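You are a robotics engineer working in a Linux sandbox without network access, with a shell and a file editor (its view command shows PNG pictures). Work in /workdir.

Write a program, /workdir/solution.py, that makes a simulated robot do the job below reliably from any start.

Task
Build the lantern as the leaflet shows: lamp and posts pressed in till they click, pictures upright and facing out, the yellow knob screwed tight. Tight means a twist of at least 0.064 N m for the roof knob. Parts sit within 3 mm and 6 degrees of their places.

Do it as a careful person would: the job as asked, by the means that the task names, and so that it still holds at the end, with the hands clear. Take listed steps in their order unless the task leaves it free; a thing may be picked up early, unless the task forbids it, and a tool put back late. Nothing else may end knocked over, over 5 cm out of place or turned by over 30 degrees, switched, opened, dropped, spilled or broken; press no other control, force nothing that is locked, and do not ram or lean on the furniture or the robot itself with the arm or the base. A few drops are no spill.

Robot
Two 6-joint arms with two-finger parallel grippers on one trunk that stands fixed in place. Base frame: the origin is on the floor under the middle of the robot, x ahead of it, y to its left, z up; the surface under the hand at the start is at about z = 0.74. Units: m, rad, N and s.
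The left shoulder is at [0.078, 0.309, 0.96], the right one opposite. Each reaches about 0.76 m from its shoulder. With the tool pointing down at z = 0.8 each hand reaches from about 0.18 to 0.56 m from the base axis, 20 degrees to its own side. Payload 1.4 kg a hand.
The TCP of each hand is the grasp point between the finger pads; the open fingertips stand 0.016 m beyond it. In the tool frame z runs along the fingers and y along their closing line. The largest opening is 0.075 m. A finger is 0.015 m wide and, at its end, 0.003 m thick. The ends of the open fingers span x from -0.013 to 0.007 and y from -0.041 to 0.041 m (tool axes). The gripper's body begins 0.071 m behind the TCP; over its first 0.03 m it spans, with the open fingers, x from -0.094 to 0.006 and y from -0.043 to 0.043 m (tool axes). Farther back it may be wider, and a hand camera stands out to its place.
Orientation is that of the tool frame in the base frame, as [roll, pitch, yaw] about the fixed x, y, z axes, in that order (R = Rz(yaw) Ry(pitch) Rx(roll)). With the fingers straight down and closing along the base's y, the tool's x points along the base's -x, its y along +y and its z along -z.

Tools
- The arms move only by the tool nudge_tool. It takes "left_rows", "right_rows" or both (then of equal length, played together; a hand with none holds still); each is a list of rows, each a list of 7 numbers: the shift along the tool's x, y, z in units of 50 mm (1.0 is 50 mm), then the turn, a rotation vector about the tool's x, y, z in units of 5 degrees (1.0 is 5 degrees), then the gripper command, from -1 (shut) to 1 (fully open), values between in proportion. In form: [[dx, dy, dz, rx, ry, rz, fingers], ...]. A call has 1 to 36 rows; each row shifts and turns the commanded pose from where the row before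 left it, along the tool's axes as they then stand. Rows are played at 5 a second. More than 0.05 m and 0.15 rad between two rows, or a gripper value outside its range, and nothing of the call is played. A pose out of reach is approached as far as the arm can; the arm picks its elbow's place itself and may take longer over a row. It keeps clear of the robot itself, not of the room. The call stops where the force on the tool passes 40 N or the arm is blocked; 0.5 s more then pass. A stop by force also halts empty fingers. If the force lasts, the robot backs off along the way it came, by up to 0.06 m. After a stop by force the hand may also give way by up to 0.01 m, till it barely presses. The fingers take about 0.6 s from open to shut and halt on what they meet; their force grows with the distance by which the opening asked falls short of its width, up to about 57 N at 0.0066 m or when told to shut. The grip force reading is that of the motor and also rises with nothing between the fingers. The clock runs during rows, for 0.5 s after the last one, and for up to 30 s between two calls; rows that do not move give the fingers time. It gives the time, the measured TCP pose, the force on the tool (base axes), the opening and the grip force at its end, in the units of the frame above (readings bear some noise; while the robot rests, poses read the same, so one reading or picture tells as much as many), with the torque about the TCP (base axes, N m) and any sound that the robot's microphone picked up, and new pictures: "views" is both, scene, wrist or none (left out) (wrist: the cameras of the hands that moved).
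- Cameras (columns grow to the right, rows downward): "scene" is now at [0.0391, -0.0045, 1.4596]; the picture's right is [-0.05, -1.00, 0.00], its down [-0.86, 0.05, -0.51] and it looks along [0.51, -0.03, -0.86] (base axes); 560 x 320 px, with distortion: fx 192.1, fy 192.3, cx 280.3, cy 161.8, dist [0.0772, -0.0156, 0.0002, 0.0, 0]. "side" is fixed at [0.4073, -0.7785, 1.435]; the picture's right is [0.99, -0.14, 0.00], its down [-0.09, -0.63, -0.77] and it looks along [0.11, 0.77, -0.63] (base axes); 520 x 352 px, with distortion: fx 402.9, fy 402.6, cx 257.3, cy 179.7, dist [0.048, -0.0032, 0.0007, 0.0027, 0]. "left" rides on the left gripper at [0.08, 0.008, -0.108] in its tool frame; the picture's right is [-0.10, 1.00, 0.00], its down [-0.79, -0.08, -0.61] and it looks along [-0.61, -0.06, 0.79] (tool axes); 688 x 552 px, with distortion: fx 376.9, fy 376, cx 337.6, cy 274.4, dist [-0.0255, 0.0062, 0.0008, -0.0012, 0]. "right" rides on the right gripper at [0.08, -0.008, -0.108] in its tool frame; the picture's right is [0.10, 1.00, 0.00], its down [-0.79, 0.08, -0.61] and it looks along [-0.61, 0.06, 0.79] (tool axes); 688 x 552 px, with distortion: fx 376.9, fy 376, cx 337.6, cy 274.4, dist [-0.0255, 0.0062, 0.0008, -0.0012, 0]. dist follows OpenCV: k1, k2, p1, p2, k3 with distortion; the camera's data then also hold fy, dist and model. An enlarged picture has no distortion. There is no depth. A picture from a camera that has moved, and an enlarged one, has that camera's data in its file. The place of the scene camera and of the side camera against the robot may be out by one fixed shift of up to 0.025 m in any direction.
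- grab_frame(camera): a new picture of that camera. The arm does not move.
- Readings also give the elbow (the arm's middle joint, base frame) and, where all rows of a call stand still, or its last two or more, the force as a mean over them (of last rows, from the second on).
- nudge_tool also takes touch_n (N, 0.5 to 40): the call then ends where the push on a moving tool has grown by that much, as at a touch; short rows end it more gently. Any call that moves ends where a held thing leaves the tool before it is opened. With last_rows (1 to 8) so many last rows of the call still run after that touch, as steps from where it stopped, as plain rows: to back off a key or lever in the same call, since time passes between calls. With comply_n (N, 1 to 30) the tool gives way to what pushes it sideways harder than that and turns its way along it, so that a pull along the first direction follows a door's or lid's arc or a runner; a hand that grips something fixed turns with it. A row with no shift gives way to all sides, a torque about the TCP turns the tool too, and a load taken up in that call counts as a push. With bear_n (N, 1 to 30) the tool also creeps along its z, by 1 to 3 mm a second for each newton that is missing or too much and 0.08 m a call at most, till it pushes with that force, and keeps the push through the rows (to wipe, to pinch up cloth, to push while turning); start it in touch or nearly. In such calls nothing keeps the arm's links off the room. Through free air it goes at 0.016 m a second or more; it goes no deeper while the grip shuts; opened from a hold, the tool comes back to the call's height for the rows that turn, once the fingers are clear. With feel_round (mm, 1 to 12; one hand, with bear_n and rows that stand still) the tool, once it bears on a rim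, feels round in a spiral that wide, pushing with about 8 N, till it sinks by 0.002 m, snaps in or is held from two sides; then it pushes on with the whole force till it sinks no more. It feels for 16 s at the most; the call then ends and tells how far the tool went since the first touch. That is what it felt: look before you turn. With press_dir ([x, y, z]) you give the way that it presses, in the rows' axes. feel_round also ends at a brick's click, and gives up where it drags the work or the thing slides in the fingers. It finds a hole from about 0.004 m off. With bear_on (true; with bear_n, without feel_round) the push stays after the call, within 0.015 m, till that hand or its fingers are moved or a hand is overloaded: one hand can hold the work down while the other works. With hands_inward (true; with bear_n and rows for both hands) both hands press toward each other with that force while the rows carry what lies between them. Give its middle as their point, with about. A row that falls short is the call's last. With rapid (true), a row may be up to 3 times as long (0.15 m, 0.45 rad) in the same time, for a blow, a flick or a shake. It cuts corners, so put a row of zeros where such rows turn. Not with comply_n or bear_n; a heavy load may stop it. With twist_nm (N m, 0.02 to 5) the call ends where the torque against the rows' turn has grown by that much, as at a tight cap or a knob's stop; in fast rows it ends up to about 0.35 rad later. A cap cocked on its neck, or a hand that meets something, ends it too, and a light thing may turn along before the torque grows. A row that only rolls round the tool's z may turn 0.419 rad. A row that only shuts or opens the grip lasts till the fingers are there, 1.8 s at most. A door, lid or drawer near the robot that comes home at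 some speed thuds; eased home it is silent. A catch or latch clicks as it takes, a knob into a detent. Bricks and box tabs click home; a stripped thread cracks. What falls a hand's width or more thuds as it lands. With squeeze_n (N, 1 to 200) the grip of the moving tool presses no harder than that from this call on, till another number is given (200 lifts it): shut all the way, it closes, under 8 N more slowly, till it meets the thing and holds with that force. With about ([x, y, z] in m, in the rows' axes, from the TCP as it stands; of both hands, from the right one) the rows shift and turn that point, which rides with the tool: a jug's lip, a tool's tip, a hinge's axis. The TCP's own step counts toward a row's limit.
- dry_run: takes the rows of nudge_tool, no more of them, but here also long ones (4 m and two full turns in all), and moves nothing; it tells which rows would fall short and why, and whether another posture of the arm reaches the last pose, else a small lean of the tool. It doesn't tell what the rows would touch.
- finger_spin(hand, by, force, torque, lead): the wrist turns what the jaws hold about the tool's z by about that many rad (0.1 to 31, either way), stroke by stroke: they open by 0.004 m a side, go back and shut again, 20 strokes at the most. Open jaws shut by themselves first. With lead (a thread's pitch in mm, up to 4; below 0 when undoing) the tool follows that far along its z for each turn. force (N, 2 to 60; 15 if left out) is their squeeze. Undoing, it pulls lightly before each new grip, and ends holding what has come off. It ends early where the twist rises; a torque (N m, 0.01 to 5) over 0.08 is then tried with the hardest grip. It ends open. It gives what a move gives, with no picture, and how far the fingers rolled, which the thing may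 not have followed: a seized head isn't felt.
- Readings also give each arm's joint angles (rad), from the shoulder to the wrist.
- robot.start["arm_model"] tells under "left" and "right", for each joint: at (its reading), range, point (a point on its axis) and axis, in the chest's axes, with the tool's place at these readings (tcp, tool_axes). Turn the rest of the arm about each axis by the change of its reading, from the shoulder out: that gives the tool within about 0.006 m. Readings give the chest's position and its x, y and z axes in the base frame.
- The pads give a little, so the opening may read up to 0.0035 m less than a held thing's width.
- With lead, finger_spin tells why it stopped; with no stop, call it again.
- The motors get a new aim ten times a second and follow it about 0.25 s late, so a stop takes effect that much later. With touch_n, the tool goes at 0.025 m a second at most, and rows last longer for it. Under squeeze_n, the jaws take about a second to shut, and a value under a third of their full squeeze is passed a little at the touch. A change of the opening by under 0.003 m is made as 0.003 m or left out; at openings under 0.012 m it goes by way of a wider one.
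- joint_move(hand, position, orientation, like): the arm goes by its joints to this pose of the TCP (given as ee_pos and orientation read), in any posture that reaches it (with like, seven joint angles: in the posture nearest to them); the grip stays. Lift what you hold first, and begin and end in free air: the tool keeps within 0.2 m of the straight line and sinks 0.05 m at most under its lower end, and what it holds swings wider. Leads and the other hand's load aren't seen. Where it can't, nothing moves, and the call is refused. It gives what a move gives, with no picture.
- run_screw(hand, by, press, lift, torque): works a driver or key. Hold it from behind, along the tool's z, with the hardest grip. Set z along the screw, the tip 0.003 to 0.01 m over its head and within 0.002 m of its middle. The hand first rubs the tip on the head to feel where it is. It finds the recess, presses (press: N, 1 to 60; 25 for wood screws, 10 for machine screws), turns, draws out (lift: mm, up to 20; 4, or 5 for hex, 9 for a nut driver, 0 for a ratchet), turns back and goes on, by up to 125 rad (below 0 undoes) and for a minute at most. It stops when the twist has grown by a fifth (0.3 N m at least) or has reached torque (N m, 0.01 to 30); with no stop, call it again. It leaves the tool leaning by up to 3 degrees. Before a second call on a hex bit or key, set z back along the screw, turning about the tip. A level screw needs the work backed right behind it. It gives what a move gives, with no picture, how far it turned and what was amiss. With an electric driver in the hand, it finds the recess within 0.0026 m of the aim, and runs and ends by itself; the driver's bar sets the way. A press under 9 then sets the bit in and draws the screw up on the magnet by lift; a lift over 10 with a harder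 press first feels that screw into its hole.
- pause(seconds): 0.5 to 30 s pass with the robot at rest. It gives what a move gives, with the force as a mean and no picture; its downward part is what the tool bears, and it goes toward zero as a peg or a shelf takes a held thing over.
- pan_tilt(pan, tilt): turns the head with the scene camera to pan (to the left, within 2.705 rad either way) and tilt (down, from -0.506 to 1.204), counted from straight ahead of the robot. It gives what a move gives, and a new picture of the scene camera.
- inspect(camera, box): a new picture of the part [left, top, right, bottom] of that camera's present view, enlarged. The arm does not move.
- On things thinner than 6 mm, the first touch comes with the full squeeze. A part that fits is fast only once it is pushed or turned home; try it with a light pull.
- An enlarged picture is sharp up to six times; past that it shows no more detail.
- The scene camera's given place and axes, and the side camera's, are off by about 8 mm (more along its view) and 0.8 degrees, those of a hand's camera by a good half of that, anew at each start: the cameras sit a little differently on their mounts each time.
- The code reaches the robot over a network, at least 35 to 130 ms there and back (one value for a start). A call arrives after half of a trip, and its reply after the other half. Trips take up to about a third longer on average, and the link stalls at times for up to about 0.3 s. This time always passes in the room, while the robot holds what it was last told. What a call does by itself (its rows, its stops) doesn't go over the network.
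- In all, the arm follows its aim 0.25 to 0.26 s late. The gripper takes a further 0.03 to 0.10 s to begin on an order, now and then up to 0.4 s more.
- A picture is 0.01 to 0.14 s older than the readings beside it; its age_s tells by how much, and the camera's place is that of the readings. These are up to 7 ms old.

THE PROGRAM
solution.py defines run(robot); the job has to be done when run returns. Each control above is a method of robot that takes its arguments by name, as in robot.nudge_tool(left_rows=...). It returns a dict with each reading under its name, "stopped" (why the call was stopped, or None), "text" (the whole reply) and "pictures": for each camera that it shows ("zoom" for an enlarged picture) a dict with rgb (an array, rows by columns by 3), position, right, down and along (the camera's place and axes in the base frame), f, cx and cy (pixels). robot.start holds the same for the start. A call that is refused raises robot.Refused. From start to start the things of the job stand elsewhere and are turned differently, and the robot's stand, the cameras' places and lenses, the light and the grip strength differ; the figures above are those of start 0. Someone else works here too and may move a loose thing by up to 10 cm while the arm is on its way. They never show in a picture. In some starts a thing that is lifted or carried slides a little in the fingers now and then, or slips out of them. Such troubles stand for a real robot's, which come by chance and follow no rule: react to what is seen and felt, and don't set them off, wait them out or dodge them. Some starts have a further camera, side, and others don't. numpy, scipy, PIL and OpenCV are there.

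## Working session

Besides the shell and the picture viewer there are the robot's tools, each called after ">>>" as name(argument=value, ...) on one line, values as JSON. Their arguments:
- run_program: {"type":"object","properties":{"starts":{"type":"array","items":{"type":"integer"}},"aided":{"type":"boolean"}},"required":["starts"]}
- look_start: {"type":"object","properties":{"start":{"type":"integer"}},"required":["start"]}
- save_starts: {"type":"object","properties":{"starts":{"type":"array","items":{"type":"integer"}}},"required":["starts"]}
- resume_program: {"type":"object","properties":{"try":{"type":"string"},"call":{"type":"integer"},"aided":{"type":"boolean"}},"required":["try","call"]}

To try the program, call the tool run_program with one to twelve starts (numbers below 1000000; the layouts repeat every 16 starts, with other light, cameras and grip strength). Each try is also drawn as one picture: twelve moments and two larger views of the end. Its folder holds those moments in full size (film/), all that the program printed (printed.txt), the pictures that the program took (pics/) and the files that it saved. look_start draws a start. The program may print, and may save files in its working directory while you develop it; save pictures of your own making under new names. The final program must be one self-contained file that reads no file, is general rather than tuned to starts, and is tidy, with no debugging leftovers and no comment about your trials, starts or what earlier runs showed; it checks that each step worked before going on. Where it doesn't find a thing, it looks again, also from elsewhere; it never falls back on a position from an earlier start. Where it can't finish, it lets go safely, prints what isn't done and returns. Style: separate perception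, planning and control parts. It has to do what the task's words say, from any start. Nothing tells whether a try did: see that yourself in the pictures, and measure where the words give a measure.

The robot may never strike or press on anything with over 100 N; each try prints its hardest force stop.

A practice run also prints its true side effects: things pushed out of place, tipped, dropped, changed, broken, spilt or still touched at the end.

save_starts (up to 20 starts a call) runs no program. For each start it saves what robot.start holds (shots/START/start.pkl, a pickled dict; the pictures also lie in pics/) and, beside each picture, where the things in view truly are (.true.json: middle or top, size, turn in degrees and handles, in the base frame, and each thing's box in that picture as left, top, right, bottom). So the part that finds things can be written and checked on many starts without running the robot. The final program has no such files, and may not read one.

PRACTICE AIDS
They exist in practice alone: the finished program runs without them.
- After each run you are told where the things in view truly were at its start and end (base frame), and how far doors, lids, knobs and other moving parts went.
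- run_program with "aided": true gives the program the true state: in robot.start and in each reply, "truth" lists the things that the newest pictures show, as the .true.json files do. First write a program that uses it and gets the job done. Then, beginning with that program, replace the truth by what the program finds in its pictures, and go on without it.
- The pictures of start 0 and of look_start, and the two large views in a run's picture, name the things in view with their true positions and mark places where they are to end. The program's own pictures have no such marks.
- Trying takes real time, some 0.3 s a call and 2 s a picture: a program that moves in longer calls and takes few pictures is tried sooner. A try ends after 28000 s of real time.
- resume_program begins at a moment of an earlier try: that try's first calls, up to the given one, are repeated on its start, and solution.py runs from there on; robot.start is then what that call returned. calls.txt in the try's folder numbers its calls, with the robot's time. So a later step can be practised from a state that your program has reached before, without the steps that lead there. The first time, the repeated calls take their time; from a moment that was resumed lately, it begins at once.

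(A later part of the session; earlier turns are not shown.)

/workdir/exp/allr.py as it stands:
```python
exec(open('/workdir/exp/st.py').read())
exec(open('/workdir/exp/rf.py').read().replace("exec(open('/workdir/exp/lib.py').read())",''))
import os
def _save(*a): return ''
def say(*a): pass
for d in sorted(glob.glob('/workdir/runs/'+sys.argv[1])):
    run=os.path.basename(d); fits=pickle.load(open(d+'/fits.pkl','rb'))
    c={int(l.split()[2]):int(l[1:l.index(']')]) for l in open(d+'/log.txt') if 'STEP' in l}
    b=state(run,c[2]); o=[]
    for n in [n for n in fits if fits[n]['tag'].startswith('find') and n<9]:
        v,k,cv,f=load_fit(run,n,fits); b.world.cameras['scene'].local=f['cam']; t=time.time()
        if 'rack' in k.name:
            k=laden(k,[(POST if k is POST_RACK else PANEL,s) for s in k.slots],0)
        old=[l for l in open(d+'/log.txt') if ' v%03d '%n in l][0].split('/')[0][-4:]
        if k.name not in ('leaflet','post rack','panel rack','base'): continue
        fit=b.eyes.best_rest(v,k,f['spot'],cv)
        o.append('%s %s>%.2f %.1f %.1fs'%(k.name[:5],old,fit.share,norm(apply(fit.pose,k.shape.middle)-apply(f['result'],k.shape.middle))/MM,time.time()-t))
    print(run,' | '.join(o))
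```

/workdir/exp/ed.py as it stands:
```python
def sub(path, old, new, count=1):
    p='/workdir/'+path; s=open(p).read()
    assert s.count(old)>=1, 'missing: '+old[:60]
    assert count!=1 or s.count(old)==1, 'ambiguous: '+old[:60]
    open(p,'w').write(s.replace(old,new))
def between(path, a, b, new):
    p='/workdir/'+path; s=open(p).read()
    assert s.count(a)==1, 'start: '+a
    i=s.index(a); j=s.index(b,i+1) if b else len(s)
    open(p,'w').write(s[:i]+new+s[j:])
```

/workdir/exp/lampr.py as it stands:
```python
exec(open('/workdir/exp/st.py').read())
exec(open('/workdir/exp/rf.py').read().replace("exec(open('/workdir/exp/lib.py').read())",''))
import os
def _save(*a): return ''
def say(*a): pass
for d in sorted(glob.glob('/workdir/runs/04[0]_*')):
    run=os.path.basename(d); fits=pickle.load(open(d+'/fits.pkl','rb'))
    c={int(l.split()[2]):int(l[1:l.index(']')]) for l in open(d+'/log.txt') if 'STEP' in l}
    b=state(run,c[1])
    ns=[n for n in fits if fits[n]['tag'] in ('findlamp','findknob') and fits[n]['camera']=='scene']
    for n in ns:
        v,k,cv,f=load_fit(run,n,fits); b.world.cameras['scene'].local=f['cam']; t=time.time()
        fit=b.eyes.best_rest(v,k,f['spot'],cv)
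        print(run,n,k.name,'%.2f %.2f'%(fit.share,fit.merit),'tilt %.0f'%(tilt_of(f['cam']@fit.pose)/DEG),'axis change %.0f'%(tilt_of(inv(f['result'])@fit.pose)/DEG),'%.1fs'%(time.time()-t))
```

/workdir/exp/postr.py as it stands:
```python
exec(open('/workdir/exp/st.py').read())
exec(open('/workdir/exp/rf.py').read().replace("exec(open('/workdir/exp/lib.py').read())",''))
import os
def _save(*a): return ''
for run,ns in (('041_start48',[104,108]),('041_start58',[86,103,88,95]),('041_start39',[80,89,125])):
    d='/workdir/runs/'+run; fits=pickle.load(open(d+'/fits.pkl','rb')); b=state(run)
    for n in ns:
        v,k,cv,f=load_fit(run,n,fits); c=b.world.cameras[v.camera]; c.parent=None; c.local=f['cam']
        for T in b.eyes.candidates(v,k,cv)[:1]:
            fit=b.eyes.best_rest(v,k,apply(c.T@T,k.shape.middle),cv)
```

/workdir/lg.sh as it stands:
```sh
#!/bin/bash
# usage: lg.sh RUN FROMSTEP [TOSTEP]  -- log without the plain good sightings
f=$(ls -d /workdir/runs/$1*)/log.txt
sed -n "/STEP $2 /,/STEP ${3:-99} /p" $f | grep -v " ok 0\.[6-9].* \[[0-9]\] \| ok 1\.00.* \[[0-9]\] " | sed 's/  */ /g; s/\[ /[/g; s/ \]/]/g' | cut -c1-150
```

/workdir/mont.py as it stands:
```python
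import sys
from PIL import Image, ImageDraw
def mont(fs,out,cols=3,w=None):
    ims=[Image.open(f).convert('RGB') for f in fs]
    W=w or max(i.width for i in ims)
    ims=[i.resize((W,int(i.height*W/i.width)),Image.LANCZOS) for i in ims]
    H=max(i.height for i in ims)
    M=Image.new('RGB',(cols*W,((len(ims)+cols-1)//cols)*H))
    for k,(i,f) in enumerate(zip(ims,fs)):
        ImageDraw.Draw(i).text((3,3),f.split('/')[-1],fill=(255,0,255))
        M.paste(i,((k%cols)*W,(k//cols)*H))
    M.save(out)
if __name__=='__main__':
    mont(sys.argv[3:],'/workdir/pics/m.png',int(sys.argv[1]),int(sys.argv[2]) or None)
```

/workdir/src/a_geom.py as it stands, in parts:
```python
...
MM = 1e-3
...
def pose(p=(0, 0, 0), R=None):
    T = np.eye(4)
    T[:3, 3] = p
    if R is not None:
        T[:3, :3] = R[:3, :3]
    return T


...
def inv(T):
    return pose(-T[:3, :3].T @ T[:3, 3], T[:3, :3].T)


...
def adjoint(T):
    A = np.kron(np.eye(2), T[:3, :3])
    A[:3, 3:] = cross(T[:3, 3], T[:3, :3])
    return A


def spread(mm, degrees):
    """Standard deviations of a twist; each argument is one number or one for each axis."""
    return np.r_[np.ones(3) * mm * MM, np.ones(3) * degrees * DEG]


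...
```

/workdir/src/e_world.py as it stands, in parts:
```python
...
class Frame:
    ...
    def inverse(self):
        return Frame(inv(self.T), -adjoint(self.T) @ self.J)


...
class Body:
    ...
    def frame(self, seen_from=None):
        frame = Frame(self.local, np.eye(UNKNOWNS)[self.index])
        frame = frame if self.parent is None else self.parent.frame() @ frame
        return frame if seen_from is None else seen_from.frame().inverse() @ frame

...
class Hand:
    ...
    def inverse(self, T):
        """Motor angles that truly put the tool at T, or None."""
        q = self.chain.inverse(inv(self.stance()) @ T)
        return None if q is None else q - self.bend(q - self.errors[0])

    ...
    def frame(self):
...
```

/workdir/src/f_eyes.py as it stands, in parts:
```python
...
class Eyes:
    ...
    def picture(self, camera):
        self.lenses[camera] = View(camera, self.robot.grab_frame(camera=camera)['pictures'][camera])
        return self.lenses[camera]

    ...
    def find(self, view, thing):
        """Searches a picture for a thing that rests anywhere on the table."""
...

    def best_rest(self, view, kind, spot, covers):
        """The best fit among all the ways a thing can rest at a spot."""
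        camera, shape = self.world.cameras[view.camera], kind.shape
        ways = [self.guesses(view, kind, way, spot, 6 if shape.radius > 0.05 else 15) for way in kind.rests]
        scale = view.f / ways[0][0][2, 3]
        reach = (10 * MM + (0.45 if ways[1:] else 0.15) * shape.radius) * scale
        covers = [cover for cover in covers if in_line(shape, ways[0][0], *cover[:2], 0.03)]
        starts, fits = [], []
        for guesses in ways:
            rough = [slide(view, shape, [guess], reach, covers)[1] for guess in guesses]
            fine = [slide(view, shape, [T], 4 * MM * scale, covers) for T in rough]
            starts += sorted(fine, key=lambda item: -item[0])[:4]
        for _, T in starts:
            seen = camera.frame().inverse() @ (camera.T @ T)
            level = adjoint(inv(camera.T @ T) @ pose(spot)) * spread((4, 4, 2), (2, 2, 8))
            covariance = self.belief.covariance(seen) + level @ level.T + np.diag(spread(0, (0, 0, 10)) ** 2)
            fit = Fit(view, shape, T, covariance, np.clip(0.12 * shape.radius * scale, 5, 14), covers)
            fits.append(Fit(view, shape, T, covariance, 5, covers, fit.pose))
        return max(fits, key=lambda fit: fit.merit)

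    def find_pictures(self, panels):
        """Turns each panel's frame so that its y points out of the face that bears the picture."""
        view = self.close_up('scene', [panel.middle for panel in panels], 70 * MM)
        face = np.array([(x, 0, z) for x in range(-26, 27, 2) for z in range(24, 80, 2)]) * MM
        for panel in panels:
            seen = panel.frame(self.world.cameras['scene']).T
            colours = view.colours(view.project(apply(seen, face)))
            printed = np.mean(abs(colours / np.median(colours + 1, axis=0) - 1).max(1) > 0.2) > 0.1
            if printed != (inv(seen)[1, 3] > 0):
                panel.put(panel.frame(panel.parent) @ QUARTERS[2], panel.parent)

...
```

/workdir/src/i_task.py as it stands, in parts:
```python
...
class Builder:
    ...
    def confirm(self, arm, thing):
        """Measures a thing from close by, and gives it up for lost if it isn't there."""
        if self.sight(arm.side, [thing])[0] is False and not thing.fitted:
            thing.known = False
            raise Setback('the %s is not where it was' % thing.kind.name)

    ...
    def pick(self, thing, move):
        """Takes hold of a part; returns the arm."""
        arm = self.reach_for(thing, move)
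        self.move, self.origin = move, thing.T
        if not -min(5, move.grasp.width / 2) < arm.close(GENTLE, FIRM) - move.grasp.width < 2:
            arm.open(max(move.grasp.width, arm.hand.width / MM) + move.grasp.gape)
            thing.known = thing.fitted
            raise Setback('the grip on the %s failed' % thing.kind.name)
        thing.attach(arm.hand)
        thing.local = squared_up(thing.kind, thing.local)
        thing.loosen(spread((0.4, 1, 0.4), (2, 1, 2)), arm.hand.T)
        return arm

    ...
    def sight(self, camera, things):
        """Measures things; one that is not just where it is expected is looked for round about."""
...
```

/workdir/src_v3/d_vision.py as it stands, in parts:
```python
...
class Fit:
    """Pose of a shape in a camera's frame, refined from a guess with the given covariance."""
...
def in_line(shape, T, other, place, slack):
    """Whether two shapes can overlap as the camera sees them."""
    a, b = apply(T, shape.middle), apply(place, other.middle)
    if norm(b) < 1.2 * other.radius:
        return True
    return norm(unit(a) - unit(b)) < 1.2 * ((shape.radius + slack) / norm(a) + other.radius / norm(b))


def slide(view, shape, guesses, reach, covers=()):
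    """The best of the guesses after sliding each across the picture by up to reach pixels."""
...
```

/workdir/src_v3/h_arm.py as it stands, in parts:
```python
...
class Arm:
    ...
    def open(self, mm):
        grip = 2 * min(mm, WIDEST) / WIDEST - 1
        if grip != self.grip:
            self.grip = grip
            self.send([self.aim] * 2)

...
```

```bash
cd /workdir && python mont.py 3 500 runs/042_start49/v036* runs/042_start49/v042* runs/042_start49/v068* runs/042_start49/v074* runs/042_start51/v04[45]*
```

```text
(no output)
```

View /workdir/pics/m.png

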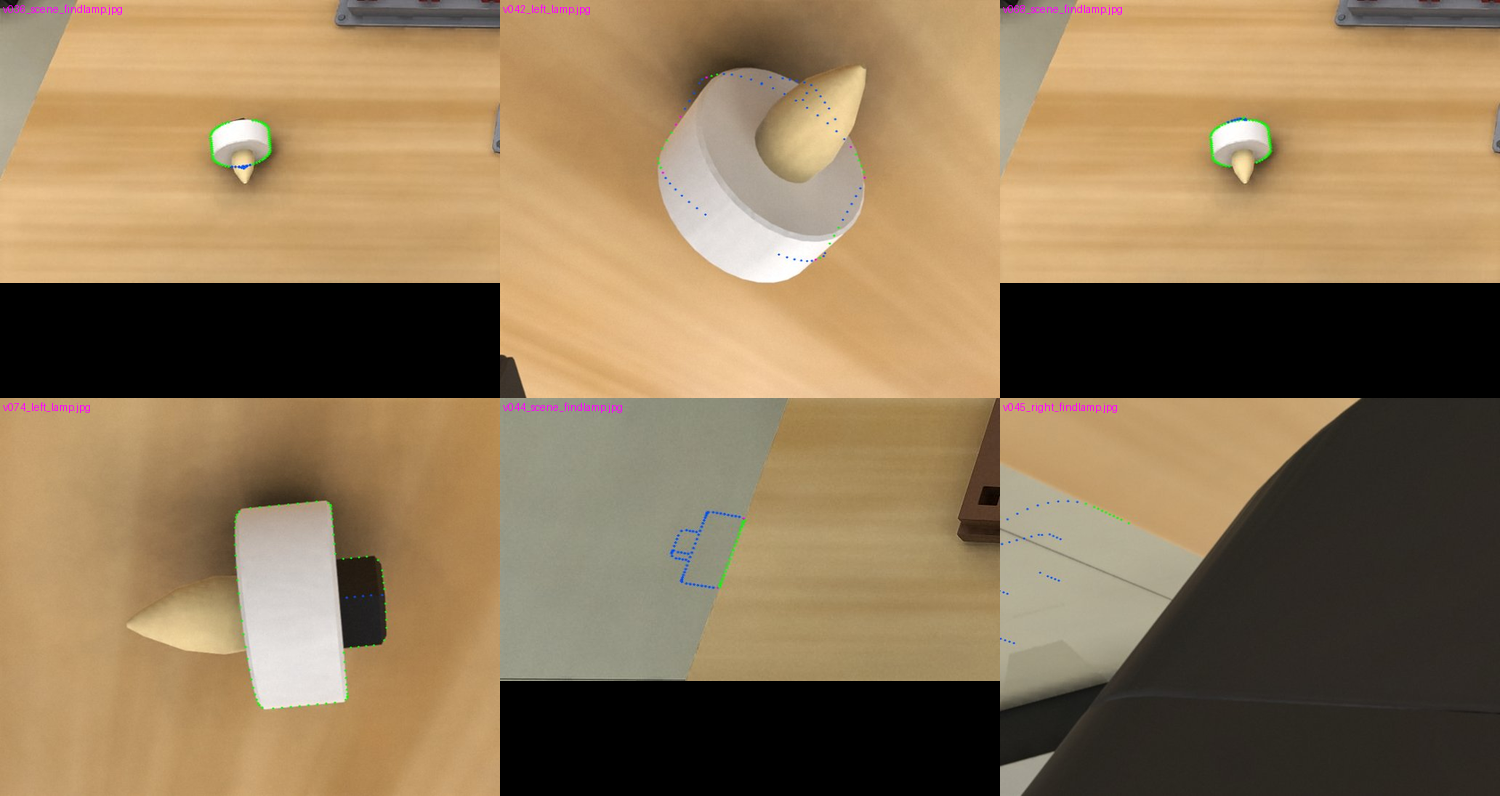

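```bash
cd /workdir && python - <<'EOF'
exec(open('/workdir/exp/ed.py').read())
between('src/f_eyes.py','''    def best_rest(self''','''    def find_pictures(''','''    def best_rest(self, view, kind, spot, covers):
        """The best fit among the ways a thing can rest at a spot; in doubt, the first of them is the likeliest."""
        fits = [self.best_turn(view, kind, way, spot, covers) for way in kind.rests]
        return max(fits, key=lambda fit: fit.merit + 0.05 * (fit is fits[0]))

    def best_turn(self, view, kind, way, spot, covers):
        camera, shape = self.world.cameras[view.camera], kind.shape
        guesses = self.guesses(view, kind, way, spot, 6 if shape.radius > 0.05 else 15)
        scale = view.f / guesses[0][2, 3]
        covers = [cover for cover in covers if in_line(shape, guesses[0], *cover[:2], 0.03)]
        for reach in (10 * MM + (0.45 if kind.rests[1:] else 0.15) * shape.radius, 4 * MM):
            scores, guesses = zip(*[slide(view, shape, [guess], reach * scale, covers) for guess in guesses])
        fits = []
        for T in np.array(guesses)[np.argsort(scores)[-4:]]:
            seen = camera.frame().inverse() @ (camera.T @ T)
            level = adjoint(inv(camera.T @ T) @ pose(spot)) * spread((4, 4, 2), (2, 2, 8))
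            covariance = self.belief.covariance(seen) + level @ level.T + np.diag(spread(0, (0, 0, 10)) ** 2)
            fit = Fit(view, shape, T, covariance, np.clip(0.12 * shape.radius * scale, 5, 14), covers)
            fits.append(Fit(view, shape, T, covariance, 5, covers, fit.pose))
        return max(fits, key=lambda fit: fit.merit)

''')
sub('src/i_task.py','''        """Measures a thing from close by, and gives it up for lost if it isn't there."""
        if self.sight(arm.side, [thing])[0] is False and not thing.fitted:
            thing.known = False
''','''        """Measures a thing from close by; if it isn't there, the plan for it has to be made anew."""
        if self.sight(arm.side, [thing])[0] is False and not thing.fitted:
            thing.known = thing.parent is None and self.eyes.find(self.eyes.picture(arm.side), thing)
''')
sub('src/i_task.py','''- move.grasp.width < 2:''','''- move.grasp.width < 4:''')
EOF
python exp/postr.py;  python exp/lampr.py | awk '$10>3 || $5<0.85'; python exp/allr.py '040*'; ./build.sh
```

```text
     find scene post 0.99/376 [450.   11.3 790. ] yaw 42 tilt 0
     find scene post 0.99/393 [449.   11.3 791.8] yaw 42 tilt 1
     find scene post 0.98/424 [426.4  16.6 790.6] yaw 55 tilt 1
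     find scene post 0.99/425 [426.4  16.5 790.6] yaw 55 tilt 1
     find left post 0.95/232 [426.1  16.9 792.4] yaw 55 tilt 1
     find left post 0.94/315 [426.1  17.8 791.7] yaw 55 tilt 1
     find scene post 0.96/396 [352.6  28.8 790.8] yaw 40 tilt 1
     find scene post 0.96/403 [352.3  28.4 790.6] yaw 40 tilt 1
     find scene post 0.99/264 [289.5  44.6 747.2] yaw 87 tilt 90
040_start37 8 knob 1.00 0.78 tilt 90 axis change 0 0.6s
040_start41 279 knob 0.99 0.99 tilt 110 axis change 20 0.5s
040_start41 283 knob 0.99 0.99 tilt 110 axis change 19 0.5s
040_start41 289 knob 1.00 1.00 tilt 110 axis change 20 0.4s
040_start41 295 knob 0.99 0.99 tilt 110 axis change 21 0.5s
040_start41 301 knob 0.99 0.99 tilt 110 axis change 20 0.5s
040_start41 307 knob 0.99 0.99 tilt 110 axis change 21 0.5s
040_start41 311 knob 0.99 0.99 tilt 110 axis change 22 0.5s
040_start41 317 knob 0.99 0.99 tilt 110 axis change 19 0.5s
040_start41 321 knob 0.99 0.99 tilt 110 axis change 21 0.4s
040_start46 7 lamp 0.97 0.79 tilt 90 axis change 124 0.9s
040_start46 21 lamp 1.00 0.80 tilt 90 axis change 1 0.9s
040_start33 leafl 0.91>0.90 7.3 0.2s | base 1.00>1.00 0.0 0.3s | post  0.87>0.87 0.5 0.5s | panel 0.92>0.92 0.7 0.6s
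040_start35 leafl 0.85>0.99 3.4 0.1s | base 1.00>1.00 0.4 0.2s | post  0.86>0.87 0.3 0.5s | panel 0.90>0.90 0.1 0.5s
040_start37 leafl 0.81>0.81 6.6 0.2s | base 1.00>1.00 0.1 0.2s | post  0.85>0.86 0.1 0.5s | panel 0.90>0.89 0.7 0.6s
040_start38 leafl 0.89>0.73 20.6 0.2s | base 0.99>0.99 0.2 0.3s | post  0.77>0.77 0.4 0.5s | panel 0.90>0.91 0.0 0.6s
040_start39 leafl 0.90>0.99 2.4 0.2s | base 0.99>0.99 0.0 0.3s | post  0.84>0.86 0.1 0.5s | panel 0.92>0.91 0.4 0.6s
040_start40 leafl 0.89>1.00 2.7 0.2s | base 0.99>0.99 0.0 0.3s | post  0.91>0.91 0.0 0.5s | panel 0.92>0.92 0.0 0.6s
040_start41 leafl 0.95>0.95 10.7 0.2s | base 1.00>1.00 0.1 0.3s | post  0.89>0.89 0.4 0.5s | panel 0.92>0.92 0.1 0.6s
040_start43 leafl 0.83>0.89 2.7 0.2s | base 0.88>0.90 0.4 0.3s | post  0.87>0.87 0.2 0.5s | panel 0.91>0.91 0.1 0.6s
040_start44 leafl 0.87>0.96 3.1 0.2s | base 1.00>1.00 0.4 0.3s | post  0.82>0.80 0.0 0.5s | panel 0.88>0.88 0.1 0.6s
040_start45 leafl 0.95>0.78 27.0 0.2s | base 1.00>1.00 0.2 0.3s | post  0.76>0.74 5.1 0.5s | panel 0.91>0.89 0.4 0.6s
040_start46 leafl 0.79>0.99 2.1 0.2s | base 1.00>1.00 0.0 0.3s | post  0.85>0.84 0.1 0.5s | panel 0.90>0.90 0.2 0.6s
040_start47 leafl 0.86>0.91 4.4 0.2s | base 0.99>0.99 0.0 0.2s | post  0.84>0.84 0.0 0.5s | panel 0.91>0.91 0.0 0.6s
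```

>>> run_program(starts=[100,101,102,103,104,105,106,107,108,109,110,111])

```text
start 100: the program ran to its end; ended at 1529 s after 676 calls; force stops 0; side effects: none; picture: runs/043_start100/film.png
truly, at the start (base frame, m): lantern base middle [0.463, -0.048, 0.753], turned -108.0 degrees; picture panel middle [0.45, -0.23, 0.789], turned -90.0 degrees; picture panel middle [0.51, -0.23, 0.789], turned -90.0 degrees; picture panel middle [0.45, -0.34, 0.789], turned -90.0 degrees; picture panel middle [0.51, -0.34, 0.789], turned -90.0 degrees; lantern roof middle [0.297, -0.314, 0.772], turned -150.0 degrees; corner post middle [0.48, 0.245, 0.798], turned -90.0 degrees; corner post middle [0.48, 0.195, 0.798], turned -90.0 degrees; corner post middle [0.48, 0.145, 0.798], turned -90.0 degrees; corner post middle [0.48, 0.095, 0.798], turned -90.0 degrees; candle lamp middle [0.374, 0.312, 0.758], turned 142.0 degrees; roof knob middle [0.282, -0.07, 0.752], turned -121.0 degrees
truly, at the end (base frame, m): lantern base middle [0.277, -0.066, 0.753], turned 180.0 degrees; picture panel middle [0.235, -0.066, 0.811], turned -91.0 degrees; picture panel middle [0.277, -0.024, 0.811], turned 180.0 degrees; picture panel middle [0.277, -0.109, 0.811], turned 0.0 degrees; picture panel middle [0.319, -0.066, 0.811], turned 90.0 degrees; lantern roof middle [0.277, -0.066, 0.883], turned -1.0 degrees; corner post middle [0.319, -0.109, 0.806], turned 180.0 degrees; corner post middle [0.235, -0.108, 0.806], turned 179.0 degrees; corner post middle [0.319, -0.025, 0.806], turned 179.0 degrees; corner post middle [0.235, -0.024, 0.806], turned -179.0 degrees; candle lamp middle [0.277, -0.066, 0.783], turned 89.0 degrees; roof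 knob middle [0.277, -0.066, 0.921], turned -42.0 degrees
Setback: the lamp is not where it was
END real 2353s cpu 68s

start 101: the program ran to its end; ended at 1385 s after 607 calls; force stops 0; side effects: none; picture: runs/043_start101/film.png
truly, at the start (base frame, m): lantern base middle [0.447, -0.018, 0.753], turned -25.0 degrees; picture panel middle [0.45, -0.18, 0.789], turned -90.0 degrees; picture panel middle [0.51, -0.18, 0.789], turned -90.0 degrees; picture panel middle [0.45, -0.29, 0.789], turned -90.0 degrees; picture panel middle [0.51, -0.29, 0.789], turned -90.0 degrees; lantern roof middle [0.317, -0.261, 0.772], turned 121.0 degrees; corner post middle [0.48, 0.295, 0.798], turned -90.0 degrees; corner post middle [0.48, 0.245, 0.798], turned -90.0 degrees; corner post middle [0.48, 0.195, 0.798], turned -90.0 degrees; corner post middle [0.48, 0.145, 0.798], turned -90.0 degrees; candle lamp middle [0.319, 0.328, 0.758], turned 127.0 degrees; roof knob middle [0.553, 0.22, 0.752], turned 58.0 degrees; cap block middle [0.37, -0.78, 0.755], turned -90.0 degrees
truly, at the end (base frame, m): lantern base middle [0.278, -0.065, 0.753], turned 89.0 degrees; picture panel middle [0.278, -0.023, 0.811], turned 179.0 degrees; picture panel middle [0.32, -0.066, 0.811], turned 89.0 degrees; picture panel middle [0.236, -0.065, 0.811], turned -91.0 degrees; picture panel middle [0.277, -0.107, 0.811], turned -1.0 degrees; lantern roof middle [0.278, -0.066, 0.883], turned -91.0 degrees; corner post middle [0.319, -0.108, 0.806], turned -179.0 degrees; corner post middle [0.235, -0.106, 0.806], turned 179.0 degrees; corner post middle [0.321, -0.024, 0.806], turned 179.0 degrees; corner post middle [0.237, -0.022, 0.806], turned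 180.0 degrees; candle lamp middle [0.278, -0.065, 0.783], turned -91.0 degrees; roof knob middle [0.278, -0.066, 0.921], turned -64.0 degrees; cap block middle [0.37, -0.78, 0.755], turned -90.0 degrees
END real 2203s cpu 60s

start 102: the program ran to its end; ended at 1404 s after 608 calls; force stops 0; side effects: none; picture: runs/043_start102/film.png
truly, at the start (base frame, m): lantern base middle [0.489, -0.047, 0.753], turned -81.0 degrees; picture panel middle [0.5, -0.23, 0.789], turned -90.0 degrees; picture panel middle [0.56, -0.23, 0.789], turned -90.0 degrees; picture panel middle [0.5, -0.34, 0.789], turned -90.0 degrees; picture panel middle [0.56, -0.34, 0.789], turned -90.0 degrees; lantern roof middle [0.361, -0.308, 0.772], turned 60.0 degrees; corner post middle [0.53, 0.245, 0.798], turned -90.0 degrees; corner post middle [0.53, 0.195, 0.798], turned -90.0 degrees; corner post middle [0.53, 0.145, 0.798], turned -90.0 degrees; corner post middle [0.53, 0.095, 0.798], turned -90.0 degrees; candle lamp middle [0.353, 0.312, 0.758], turned -111.0 degrees; roof knob middle [0.331, -0.109, 0.752], turned -93.0 degrees; cap block middle [0.42, -0.83, 0.755], turned -90.0 degrees
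truly, at the end (base frame, m): lantern base middle [0.286, -0.074, 0.753], turned -89.0 degrees; picture panel middle [0.243, -0.075, 0.811], turned -89.0 degrees; picture panel middle [0.285, -0.033, 0.811], turned -179.0 degrees; picture panel middle [0.287, -0.117, 0.811], turned 1.0 degrees; picture panel middle [0.328, -0.074, 0.811], turned 91.0 degrees; lantern roof middle [0.286, -0.074, 0.883], turned 1.0 degrees; corner post middle [0.328, -0.116, 0.806], turned -179.0 degrees; corner post middle [0.244, -0.117, 0.806], turned -178.0 degrees; corner post middle [0.327, -0.032, 0.806], turned -178.0 degrees; corner post middle [0.243, -0.033, 0.806], turned -179.0 degrees; candle lamp middle [0.286, -0.074, 0.783], turned 92.0 degrees; roof knob middle [0.286, -0.074, 0.921], turned -118.0 degrees
END real 2151s cpu 55s

start 103: the program ran to its end; ended at 1426 s after 639 calls; force stops 0; side effects: none; picture: runs/043_start103/film.png
truly, at the start (base frame, m): lantern base middle [0.422, -0.003, 0.753], turned -107.0 degrees; picture panel middle [0.45, -0.18, 0.789], turned -90.0 degrees; picture panel middle [0.51, -0.18, 0.789], turned -90.0 degrees; picture panel middle [0.45, -0.29, 0.789], turned -90.0 degrees; picture panel middle [0.51, -0.29, 0.789], turned -90.0 degrees; lantern roof middle [0.339, -0.241, 0.772], turned 157.0 degrees; corner post middle [0.48, 0.295, 0.798], turned -90.0 degrees; corner post middle [0.48, 0.245, 0.798], turned -90.0 degrees; corner post middle [0.48, 0.195, 0.798], turned -90.0 degrees; corner post middle [0.48, 0.145, 0.798], turned -90.0 degrees; candle lamp middle [0.489, 0.383, 0.758], turned -135.0 degrees; roof knob middle [0.536, 0.079, 0.752], turned 80.0 degrees
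truly, at the end (base frame, m): lantern base middle [0.288, -0.068, 0.753], turned 180.0 degrees; picture panel middle [0.289, -0.026, 0.811], turned 180.0 degrees; picture panel middle [0.33, -0.068, 0.811], turned 89.0 degrees; picture panel middle [0.246, -0.067, 0.811], turned -91.0 degrees; picture panel middle [0.288, -0.11, 0.811], turned 0.0 degrees; lantern roof middle [0.288, -0.068, 0.883], turned 89.0 degrees; corner post middle [0.33, -0.11, 0.806], turned 180.0 degrees; corner post middle [0.246, -0.11, 0.806], turned -180.0 degrees; corner post middle [0.33, -0.026, 0.806], turned 180.0 degrees; corner post middle [0.246, -0.026, 0.806], turned -178.0 degrees; candle lamp middle [0.288, -0.068, 0.783], turned 89.0 degrees; roof knob middle [0.288, -0.068, 0.922], turned -41.0 degrees; cap block middle [0.37, -0.78, 0.755], turned -90.0 degrees
END real 2136s cpu 61s

start 104: the program ran to its end; ended at 1484 s after 666 calls; force stops 0; side effects: none; picture: runs/043_start104/film.png
truly, at the start (base frame, m): lantern base middle [0.329, -0.02, 0.753], turned 112.0 degrees; picture panel middle [0.45, -0.18, 0.789], turned -90.0 degrees; picture panel middle [0.51, -0.18, 0.789], turned -90.0 degrees; picture panel middle [0.45, -0.29, 0.789], turned -90.0 degrees; picture panel middle [0.51, -0.29, 0.789], turned -90.0 degrees; lantern roof middle [0.3, -0.24, 0.772], turned -48.0 degrees; corner post middle [0.48, 0.295, 0.798], turned -90.0 degrees; corner post middle [0.48, 0.245, 0.798], turned -90.0 degrees; corner post middle [0.48, 0.195, 0.798], turned -90.0 degrees; corner post middle [0.48, 0.145, 0.798], turned -90.0 degrees; candle lamp middle [0.48, 0.034, 0.758], turned -94.0 degrees; roof knob middle [0.478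, -0.061, 0.752], turned 3.0 degrees
truly, at the end (base frame, m): lantern base middle [0.28, -0.07, 0.753], turned 90.0 degrees; picture panel middle [0.238, -0.07, 0.811], turned -90.0 degrees; picture panel middle [0.28, -0.028, 0.811], turned -180.0 degrees; picture panel middle [0.281, -0.111, 0.811], turned 0.0 degrees; picture panel middle [0.322, -0.07, 0.811], turned 90.0 degrees; lantern roof middle [0.28, -0.07, 0.883], turned 90.0 degrees; corner post middle [0.322, -0.111, 0.806], turned -180.0 degrees; corner post middle [0.238, -0.112, 0.806], turned -180.0 degrees; corner post middle [0.322, -0.027, 0.806], turned 180.0 degrees; corner post middle [0.238, -0.028, 0.806], turned 180.0 degrees; candle lamp middle [0.28, -0.07, 0.783], turned -90.0 degrees; roof knob middle [0.28, -0.07, 0.921], turned 171.0 degrees; cap block middle [0.37, -0.78, 0.755], turned -90.0 degrees
Setback: the right arm was stopped: stopped in row 13 (right hand): the held thing left the tool; the commanded pose is now the measured one
END real 2203s cpu 73s

start 105: the program ran to its end; ended at 1534 s after 677 calls; force stops 0; side effects: none; picture: runs/043_start105/film.png
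truly, at the start (base frame, m): lantern base middle [0.308, 0.043, 0.753], turned -23.0 degrees; picture panel middle [0.45, -0.18, 0.789], turned -90.0 degrees; picture panel middle [0.51, -0.18, 0.789], turned -90.0 degrees; picture panel middle [0.45, -0.29, 0.789], turned -90.0 degrees; picture panel middle [0.51, -0.29, 0.789], turned -90.0 degrees; lantern roof middle [0.315, -0.209, 0.772], turned -117.0 degrees; corner post middle [0.48, 0.295, 0.798], turned -90.0 degrees; corner post middle [0.48, 0.245, 0.798], turned -90.0 degrees; corner post middle [0.48, 0.195, 0.798], turned -90.0 degrees; corner post middle [0.48, 0.145, 0.798], turned -90.0 degrees; candle lamp middle [0.583, 0.38, 0.758], turned -85.0 degrees; roof knob middle [0.576, 0.308, 0.752], turned -37.0 degrees; cap block middle [0.37, -0.78, 0.755], turned -90.0 degrees
truly, at the end (base frame, m): lantern base middle [0.276, -0.07, 0.753], turned 89.0 degrees; picture panel middle [0.234, -0.07, 0.811], turned -91.0 degrees; picture panel middle [0.277, -0.029, 0.811], turned 179.0 degrees; picture panel middle [0.275, -0.113, 0.811], turned -1.0 degrees; picture panel middle [0.318, -0.071, 0.811], turned 89.0 degrees; lantern roof middle [0.276, -0.07, 0.883], turned -91.0 degrees; corner post middle [0.318, -0.113, 0.806], turned 179.0 degrees; corner post middle [0.234, -0.112, 0.806], turned 178.0 degrees; corner post middle [0.235, -0.028, 0.806], turned 180.0 degrees; corner post middle [0.319, -0.029, 0.806], turned 179.0 degrees; candle lamp middle [0.276, -0.07, 0.783], turned 180.0 degrees; roof knob middle [0.276, -0.07, 0.921], turned 108.0 degrees; cap block middle [0.37, -0.78, 0.755], turned -90.0 degrees
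END real 2298s cpu 71s

start 106: the program ran to its end; ended at 1812 s after 795 calls; force stops 0; side effects: none; picture: runs/043_start106/film.png
truly, at the start (base frame, m): lantern base middle [0.383, -0.105, 0.753], turned 32.0 degrees; picture panel middle [0.5, -0.23, 0.789], turned -90.0 degrees; picture panel middle [0.56, -0.23, 0.789], turned -90.0 degrees; picture panel middle [0.5, -0.34, 0.789], turned -90.0 degrees; picture panel middle [0.56, -0.34, 0.789], turned -90.0 degrees; lantern roof middle [0.362, -0.361, 0.772], turned 134.0 degrees; corner post middle [0.53, 0.245, 0.798], turned -90.0 degrees; corner post middle [0.53, 0.195, 0.798], turned -90.0 degrees; corner post middle [0.53, 0.145, 0.798], turned -90.0 degrees; corner post middle [0.53, 0.095, 0.798], turned -90.0 degrees; candle lamp middle [0.566, 0.017, 0.758], turned 177.0 degrees; roof knob middle [0.404, 0.228, 0.752], turned 44.0 degrees
truly, at the end (base frame, m): lantern base middle [0.314, -0.09, 0.753], turned -91.0 degrees; picture panel middle [0.272, -0.09, 0.811], turned -91.0 degrees; picture panel middle [0.314, -0.048, 0.811], turned 179.0 degrees; picture panel middle [0.314, -0.131, 0.811], turned -1.0 degrees; picture panel middle [0.356, -0.091, 0.811], turned 89.0 degrees; lantern roof middle [0.313, -0.09, 0.883], turned 179.0 degrees; corner post middle [0.355, -0.132, 0.806], turned 179.0 degrees; corner post middle [0.271, -0.131, 0.806], turned 180.0 degrees; corner post middle [0.356, -0.048, 0.806], turned -179.0 degrees; corner post middle [0.272, -0.047, 0.806], turned -180.0 degrees; candle lamp middle [0.314, -0.09, 0.783], turned 0.0 degrees; roof knob middle [0.313, -0.09, 0.921], turned -124.0 degrees
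Setback: the panel is not all the way down
Setback: the panel is not all the way down
Setback: the panel is not all the way down
Setback: the panel is not all the way down
END real 2852s cpu 74s

start 107: the program ran to its end; ended at 1478 s after 653 calls; force stops 0; side effects: none; picture: runs/043_start107/film.png
truly, at the start (base frame, m): lantern base middle [0.475, -0.212, 0.753], turned 42.0 degrees; picture panel middle [0.45, -0.38, 0.789], turned -90.0 degrees; picture panel middle [0.51, -0.38, 0.789], turned -90.0 degrees; picture panel middle [0.45, -0.49, 0.789], turned -90.0 degrees; picture panel middle [0.51, -0.49, 0.789], turned -90.0 degrees; lantern roof middle [0.314, -0.46, 0.772], turned -147.0 degrees; corner post middle [0.48, 0.095, 0.798], turned -90.0 degrees; corner post middle [0.48, 0.045, 0.798], turned -90.0 degrees; corner post middle [0.48, -0.005, 0.798], turned -90.0 degrees; corner post middle [0.48, -0.055, 0.798], turned -90.0 degrees; candle lamp middle [0.271, -0.21, 0.758], turned -17.0 degrees; roof knob middle [0.273, -0.064, 0.752], turned -30.0 degrees
truly, at the end (base frame, m): lantern base middle [0.326, -0.145, 0.753], turned 159.0 degrees; picture panel middle [0.365, -0.161, 0.811], turned 69.0 degrees; picture panel middle [0.342, -0.106, 0.811], turned 159.0 degrees; picture panel middle [0.312, -0.184, 0.811], turned -21.0 degrees; picture panel middle [0.287, -0.13, 0.811], turned -111.0 degrees; lantern roof middle [0.326, -0.145, 0.883], turned -111.0 degrees; corner post middle [0.381, -0.121, 0.806], turned -111.0 degrees; corner post middle [0.272, -0.169, 0.806], turned 159.0 degrees; corner post middle [0.35, -0.199, 0.806], turned -22.0 degrees; corner post middle [0.302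, -0.091, 0.806], turned -22.0 degrees; candle lamp middle [0.326, -0.145, 0.783], turned -20.0 degrees; roof knob middle [0.326, -0.145, 0.921], turned -151.0 degrees
END real 2330s cpu 68s

start 108: the program ran to its end; ended at 1565 s after 681 calls; force stops 0; side effects: none; picture: runs/043_start108/film.png
truly, at the start (base frame, m): lantern base middle [0.47, -0.229, 0.753], turned -103.0 degrees; picture panel middle [0.45, -0.38, 0.789], turned -90.0 degrees; picture panel middle [0.51, -0.38, 0.789], turned -90.0 degrees; picture panel middle [0.45, -0.49, 0.789], turned -90.0 degrees; picture panel middle [0.51, -0.49, 0.789], turned -90.0 degrees; lantern roof middle [0.305, -0.249, 0.772], turned 9.0 degrees; corner post middle [0.48, 0.095, 0.798], turned -90.0 degrees; corner post middle [0.48, 0.045, 0.798], turned -90.0 degrees; corner post middle [0.48, -0.005, 0.798], turned -90.0 degrees; corner post middle [0.48, -0.055, 0.798], turned -90.0 degrees; candle lamp middle [0.51, 0.199, 0.758], turned 23.0 degrees; roof knob middle [0.334, 0.065, 0.752], turned -14.0 degrees
truly, at the end (base frame, m): lantern base middle [0.326, -0.148, 0.753], turned 66.0 degrees; picture panel middle [0.309, -0.186, 0.811], turned -24.0 degrees; picture panel middle [0.288, -0.13, 0.811], turned -114.0 degrees; picture panel middle [0.365, -0.165, 0.811], turned 66.0 degrees; picture panel middle [0.344, -0.11, 0.811], turned 156.0 degrees; lantern roof middle [0.326, -0.148, 0.883], turned -25.0 degrees; corner post middle [0.347, -0.203, 0.806], turned -22.0 degrees; corner post middle [0.271, -0.169, 0.806], turned 156.0 degrees; corner post middle [0.382, -0.127, 0.806], turned -24.0 degrees; corner post middle [0.305, -0.092,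 0.806], turned -24.0 degrees; candle lamp middle [0.326, -0.148, 0.783], turned -24.0 degrees; roof knob middle [0.326, -0.148, 0.921], turned -25.0 degrees
END real 2349s cpu 69s

start 109: the program ran to its end; ended at 1461 s after 649 calls; force stops 0; side effects: none; picture: runs/043_start109/film.png
truly, at the start (base frame, m): lantern base middle [0.383, -0.08, 0.753], turned 161.0 degrees; picture panel middle [0.45, -0.28, 0.789], turned -90.0 degrees; picture panel middle [0.51, -0.28, 0.789], turned -90.0 degrees; picture panel middle [0.45, -0.39, 0.789], turned -90.0 degrees; picture panel middle [0.51, -0.39, 0.789], turned -90.0 degrees; lantern roof middle [0.286, -0.352, 0.772], turned 168.0 degrees; corner post middle [0.48, 0.195, 0.798], turned -90.0 degrees; corner post middle [0.48, 0.145, 0.798], turned -90.0 degrees; corner post middle [0.48, 0.095, 0.798], turned -90.0 degrees; corner post middle [0.48, 0.045, 0.798], turned -90.0 degrees; candle lamp middle [0.253, -0.192, 0.758], turned -81.0 degrees; roof knob middle [0.305, 0.107, 0.752], turned -14.0 degrees; leaflet middle [0.674, -0.184, 0.873], turned -82.0 degrees
truly, at the end (base frame, m): lantern base middle [0.292, -0.07, 0.753], turned 180.0 degrees; picture panel middle [0.25, -0.07, 0.811], turned -90.0 degrees; picture panel middle [0.291, -0.028, 0.811], turned 180.0 degrees; picture panel middle [0.291, -0.112, 0.811], turned 0.0 degrees; picture panel middle [0.334, -0.07, 0.811], turned 90.0 degrees; lantern roof middle [0.291, -0.07, 0.883], turned -91.0 degrees; corner post middle [0.333, -0.112, 0.806], turned 180.0 degrees; corner post middle [0.249, -0.112, 0.806], turned 180.0 degrees; corner post middle [0.334, -0.028, 0.806], turned 180.0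 degrees; corner post middle [0.25, -0.028, 0.806], turned -180.0 degrees; candle lamp middle [0.292, -0.07, 0.783], turned 180.0 degrees; roof knob middle [0.291, -0.07, 0.921], turned -55.0 degrees
Setback: the grip on the roof failed
END real 2195s cpu 69s

start 110: the program ran to its end; ended at 1585 s after 699 calls; force stops 0; side effects: none; picture: runs/043_start110/film.png
truly, at the start (base frame, m): lantern base middle [0.311, 0.011, 0.753], turned -161.0 degrees; picture panel middle [0.45, -0.13, 0.789], turned -90.0 degrees; picture panel middle [0.51, -0.13, 0.789], turned -90.0 degrees; picture panel middle [0.45, -0.24, 0.789], turned -90.0 degrees; picture panel middle [0.51, -0.24, 0.789], turned -90.0 degrees; lantern roof middle [0.309, -0.231, 0.772], turned -114.0 degrees; corner post middle [0.48, 0.345, 0.798], turned -90.0 degrees; corner post middle [0.48, 0.295, 0.798], turned -90.0 degrees; corner post middle [0.48, 0.245, 0.798], turned -90.0 degrees; corner post middle [0.48, 0.195, 0.798], turned -90.0 degrees; candle lamp middle [0.531, 0.287, 0.758], turned 47.0 degrees; roof knob middle [0.242, 0.135, 0.752], turned -54.0 degrees; cap block middle [0.37, -0.73, 0.755], turned -90.0 degrees
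truly, at the end (base frame, m): lantern base middle [0.282, -0.066, 0.753], turned -179.0 degrees; picture panel middle [0.281, -0.025, 0.811], turned -179.0 degrees; picture panel middle [0.323, -0.066, 0.811], turned 91.0 degrees; picture panel middle [0.239, -0.067, 0.811], turned -89.0 degrees; picture panel middle [0.283, -0.109, 0.811], turned 1.0 degrees; lantern roof middle [0.282, -0.067, 0.883], turned 0.0 degrees; corner post middle [0.324, -0.108, 0.806], turned -179.0 degrees; corner post middle [0.24, -0.109, 0.806], turned -179.0 degrees; corner post middle [0.323, -0.024, 0.806], turned -179.0 degrees; corner post middle [0.239, -0.025, 0.806], turned -179.0 degrees; candle lamp middle [0.282, -0.066, 0.783], turned 91.0 degrees; roof knob middle [0.282, -0.067, 0.921], turned 122.0 degrees; cap block middle [0.37, -0.73, 0.755], turned -90.0 degrees
END real 2385s cpu 91s

start 111: the program ran to its end; ended at 1443 s after 648 calls; force stops 0; side effects: none; picture: runs/043_start111/film.png
truly, at the start (base frame, m): lantern base middle [0.485, -0.007, 0.753], turned 141.0 degrees; picture panel middle [0.45, -0.18, 0.789], turned -90.0 degrees; picture panel middle [0.51, -0.18, 0.789], turned -90.0 degrees; picture panel middle [0.45, -0.29, 0.789], turned -90.0 degrees; picture panel middle [0.51, -0.29, 0.789], turned -90.0 degrees; lantern roof middle [0.298, -0.231, 0.772], turned -79.0 degrees; corner post middle [0.48, 0.295, 0.798], turned -90.0 degrees; corner post middle [0.48, 0.245, 0.798], turned -90.0 degrees; corner post middle [0.48, 0.195, 0.798], turned -90.0 degrees; corner post middle [0.48, 0.145, 0.798], turned -90.0 degrees; candle lamp middle [0.35, 0.339, 0.758], turned -46.0 degrees; roof knob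 middle [0.576, 0.229, 0.752], turned -52.0 degrees; leaflet middle [0.693, -0.041, 0.873], turned -90.0 degrees
truly, at the end (base frame, m): lantern base middle [0.282, -0.068, 0.753], turned 91.0 degrees; picture panel middle [0.282, -0.026, 0.811], turned -179.0 degrees; picture panel middle [0.324, -0.068, 0.811], turned 91.0 degrees; picture panel middle [0.241, -0.068, 0.811], turned -89.0 degrees; picture panel middle [0.283, -0.11, 0.811], turned 0.0 degrees; lantern roof middle [0.282, -0.068, 0.883], turned -90.0 degrees; corner post middle [0.325, -0.109, 0.806], turned -179.0 degrees; corner post middle [0.241, -0.11, 0.806], turned -179.0 degrees; corner post middle [0.324, -0.025, 0.806], turned -179.0 degrees; corner post middle [0.24, -0.026, 0.806], turned -179.0 degrees; candle lamp middle [0.282, -0.068, 0.783], turned 91.0 degrees; roof knob middle [0.282, -0.068, 0.921], turned -51.0 degrees; cap block middle [0.37, -0.78, 0.755], turned -90.0 degrees
END real 2230s cpu 66s
```

```bash
cd /workdir; for s in 100 101 102 103 104 105 106 107 108 109 110 111; do echo -n "$s: "; sed -n '/STEP 14/,$p' runs/043_start$s/log.txt | grep "wring\|closed.*\[" | sed 's/  */ /g; s/^\[[0-9]*\] //; s/closed [0-9.]* \[.* \([0-9.]*\) *\]/z\1/; s/ moved//; s/ mrad//' | tail -12 | tr '\n' ';'; echo; done; ./lg.sh 043_start106 9 13 | grep -B22 -A12 -m2 SETBACK
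```

```text
100: z58.4;z57.8;z57.1;z56.5;z55.7;z55.1;z54.6;z54.6;wring 0.09 9;wring 0.19 2;wring 0.20 0;wring 0.21 0;
101: z55.2;z55.2;wring -0.15 15;wring 0.01 18;wring -0.20 21;wring -0.16 20;wring -0.05 9;wring 0.02 8;wring 0.01 6;wring -0.09 11;wring 0.16 3;wring 0.20 1;
102: z58.3;z57.7;z;z56.5;z55.9;z55.2;z54.6;z54.6;wring -0.06 19;wring 0.04 12;wring 0.17 4;wring 0.20 -0;
103: wring 0.01 12;wring 0.13 9;wring 0.07 8;wring 0.03 9;wring 0.02 11;wring -0.03 10;wring 0.01 11;wring -0.07 10;wring 0.00 9;wring 0.13 3;wring 0.22 0;wring 0.18 2;
104: z60.3;z59.7;z;z58.3;z57.8;z57.2;z56.5;z55.8;z55.2;z55.2;wring 0.15 4;wring 0.18 1;
105: z;z58.3;z57.7;z;z56.4;z55.7;z55.1;z55.1;wring 0.03 10;wring 0.20 0;wring 0.18 -0;wring 0.21 0;
106: z;z58.4;z57.7;z57.1;z56.4;z55.9;z55.2;z55.2;wring 0.11 10;wring 0.13 1;wring 0.23 0;wring 0.18 1;
107: z55.8;z55.2;z54.6;z54.6;wring 0.03 7;wring 0.04 3;wring 0.15 2;wring -0.03 11;wring 0.14 1;wring 0.19 0;wring 0.19 0;wring 0.19 0;
108: z58.2;z57.7;z56.9;z56.3;z55.7;z;z54.5;z54.5;wring 0.09 7;wring 0.17 -0;wring 0.17 0;wring 0.18 0;
109: z60.3;z59.7;z59.;z58.4;z57.7;z57.1;z56.4;z55.8;z55.2;z55.2;wring 0.17 5;wring 0.17 0;
110: z59.;z58.4;z57.9;z;z56.4;z55.9;z55.2;z55.2;wring 0.13 8;wring 0.20 -0;wring 0.18 0;wring 0.18 2;
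111: z59.1;z58.4;z57.8;z57.2;z56.5;z;z55.3;z55.3;wring 0.13 7;wring 0.20 0;wring 0.19 1;wring 0.19 0;
[281] STEP 9 panel 1 real 787s
[282] PLAN panel from [485.6 -343.3 788.8] right w3 c=0.5 tilt -10 yaw -91 -> [300.1 -132.6 766.] 0.1s
[289] settle [2.8 0.5] [0.4 -0.3 -0.3] [0.1 -0.2 -0.4]
[291] settle [1.] [-0.4 0.3 -0.3] [-0. 0. -0.1]
[294] closed 2.0 
[296] hold w 2.0 [-0.3 0.4 0. -0.1 -0. -0.5] [True]
[298] v123 right panel ok 0.98/133 [154, 3] [-2.1 -0.4 -1.1] [0.2 -0.8 -0.5]
[298] hold w 2.0 [3. -0.6 1.4 -0.1 -0.6 0.5] [True, True, True, True]
[298] watch [0.2 1.6 104.2 0.2 0.6 -0.7] aside 2.1
[300] settle [1. 0.6] [0.6 0.1 0.2] [-0.4 -0.7 -0.6]
[301] watch [-0.5 -0.6 94.8 0.4 0.5 -0.7] aside 1.1
[305] settle [0.5 0.8 0.8 0.3] [0.2 0.2 -0.8] [-0.1 -0.1 0.]
[306] watch [-0.8 0.4 94. 0.2 0.2 -0.] aside 0.8
[308] push 3 [-1.8 0.2 -6.3]
[309] watch [1.7 0.1 82.7 0.2 -0.8 -0.1] aside 1.7
[311] watch [1.6 0.1 40.2 -0.2 -0.5 -0.2] aside 1.6
[313] v143 right panel NOT SEEN 0.83/18 [] [-0. -0. 0.1] [0. 0. -0.1]
[313] v146 right post NOT SEEN 1.00/15 [] [0. 0.2 -0.] [0.1 -0. 0.1]
[313] watch [1.5 -0.1 3.9 -0.2 0. -0.1] aside 1.5
[314] push 3 [0. -0.5 -0.]
[315] push 5 [-0.1 -0.1 -0.1]
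[319] left True False [0.4 -0.3 2.1 -0.1 1.7 -0.1]
[319] SETBACK the panel is not all the way down
[322] PLAN panel from [298.8 -132.5 813.1] right w3 c=1.0 tilt -12 yaw -1 -> [300. -132.4 768.1] 0.2s
[327] settle [1.2 0.2] [-0.1 -0.2 1.6] [0.3 0.2 -0.2]
[331] settle [0.9 1.6 0.9] [0.3 -0.8 -0.1] [0.1 0.3 -0.8]
[334] closed 2.0 
[335] push 3 [-0.4 0.1 -0.7]
[336] push 5 [-0.3 -0. -0.2]
[340] left True False [0. -0.4 0.6 0.2 0.3 -0.]
[340] STEP 10 panel 2 real 964s
[341] PLAN panel from [487. -233.4 788.8] right w3 c=0.5 tilt -10 yaw 89 -> [258.9 -90.4 766.1] 0.1s
[345] settle [1.1] [-0.3 -1.1 1.] [-0.7 -0.2 -0.3]
[347] settle [0.7] [-0.8 -0.3 -1.6] [0.1 0.1 0.2]
[350] closed 2.0 
--
[459] v234 right base NOT SEEN 1.00/22 [] [0. 0. 0.] [-0. -0. -0.]
[459] watch [1.7 2.7 99.1 1.6 -0.8 -1.1] aside 3.4
[462] watch [0.7 0.8 106.4 1.3 -0.6 -1.3] aside 1.6
[468] settle [1.8 1.7 2.2 1.7 2.9 2.3] [-2.2 -0.7 -6.] [0.1 0.7 -1.]
[469] watch [-2.1 -0.4 88.9 0.1 0.6 -1.] aside 2.2
[475] settle [2.1 2. 2.6 2.2 2.2 1.9] [-1.9 -0.3 -3.2] [0.6 1. -1.1]
[476] watch [-2.1 -0.4 91.6 0.5 1. -1.] aside 2.1
[482] settle [3.4 2.4 2. 1.8 1.8 2.7] [-2.6 -0.8 -6.7] [-0.3 0.8 -1.1]
[483] watch [-2.4 -0.4 88.2 -0.3 0.7 -1.] aside 2.4
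[489] settle [2. 3. 2.4 2. 2.2 1.7] [-1.7 0. 0.7] [1. 0.9 -1.9]
[490] watch [-1.1 0.1 95.8 1. 0.6 -1.8] aside 1.3
[496] settle [3.5 1.9 1.7 2. 2.4 2.2] [-2.1 -0.6 -4.8] [0.2 0.9 -1.1]
[497] watch [-2.1 -0.4 90.2 0.2 0.8 -1.] aside 2.2
[499] push 3 [-0.7 -0.2 -9.4]
[500] watch [-2.8 -0.4 79.5 0. 1.2 -0.9] aside 2.8
[502] watch [-2.9 -0.4 40.4 0.3 0.3 -0.6] aside 3.0
[504] v269 right panel NOT SEEN 0.81/20 [] [0. 0. -0.2] [0. -0. -0.1]
[504] v272 right post NOT SEEN 1.00/18 [] [0. 0. 0.] [0. -0. -0.]
[504] watch [-3.1 -0.7 6.9 -0. -0.1 -0.] aside 3.1
[505] push 3 [0. 0. -0.1]
[506] push 5 [-0. -0. -0.4]
[510] left True False [-0.1 -0.4 6.2 0.1 -0.7 0.]
[510] SETBACK the panel is not all the way down
[513] PLAN panel from [302. -50. 817.3] right w3 c=1.6 tilt 9 yaw -1 -> [302.6 -49.9 772.3] 0.3s
[517] settle [1.9] [-1.2 -1.8 -2.2] [-0.1 0.1 0.1]
[520] settle [0.5 1.2] [-0.3 1.1 1.1] [0.2 0.3 0.1]
[521] v276 right panel ok 0.63/65 [15] [0.3 1.5 0.1] [1. -0.5 -0.2]
[523] closed 2.0 
[524] push 3 [0.6 0.7 -0.5]
[525] push 5 [0.5 -0.5 -0.7]
[529] left True False [-0.4 -0.1 4.4 -0.1 -2.1 -0.3]
[529] SETBACK the panel is not all the way down
[532] PLAN panel from [299.3 -49.7 815.4] right w3 c=1.9 tilt 8 yaw -2 -> [300.9 -49.8 770.4] 0.2s
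[537] settle [2.5 0.9] [-0.5 0.7 -0.3] [-0.2 0.2 -0.1]
[539] settle [1.1] [0.9 0.4 0.1] [-0. -0.2 -0.1]
```

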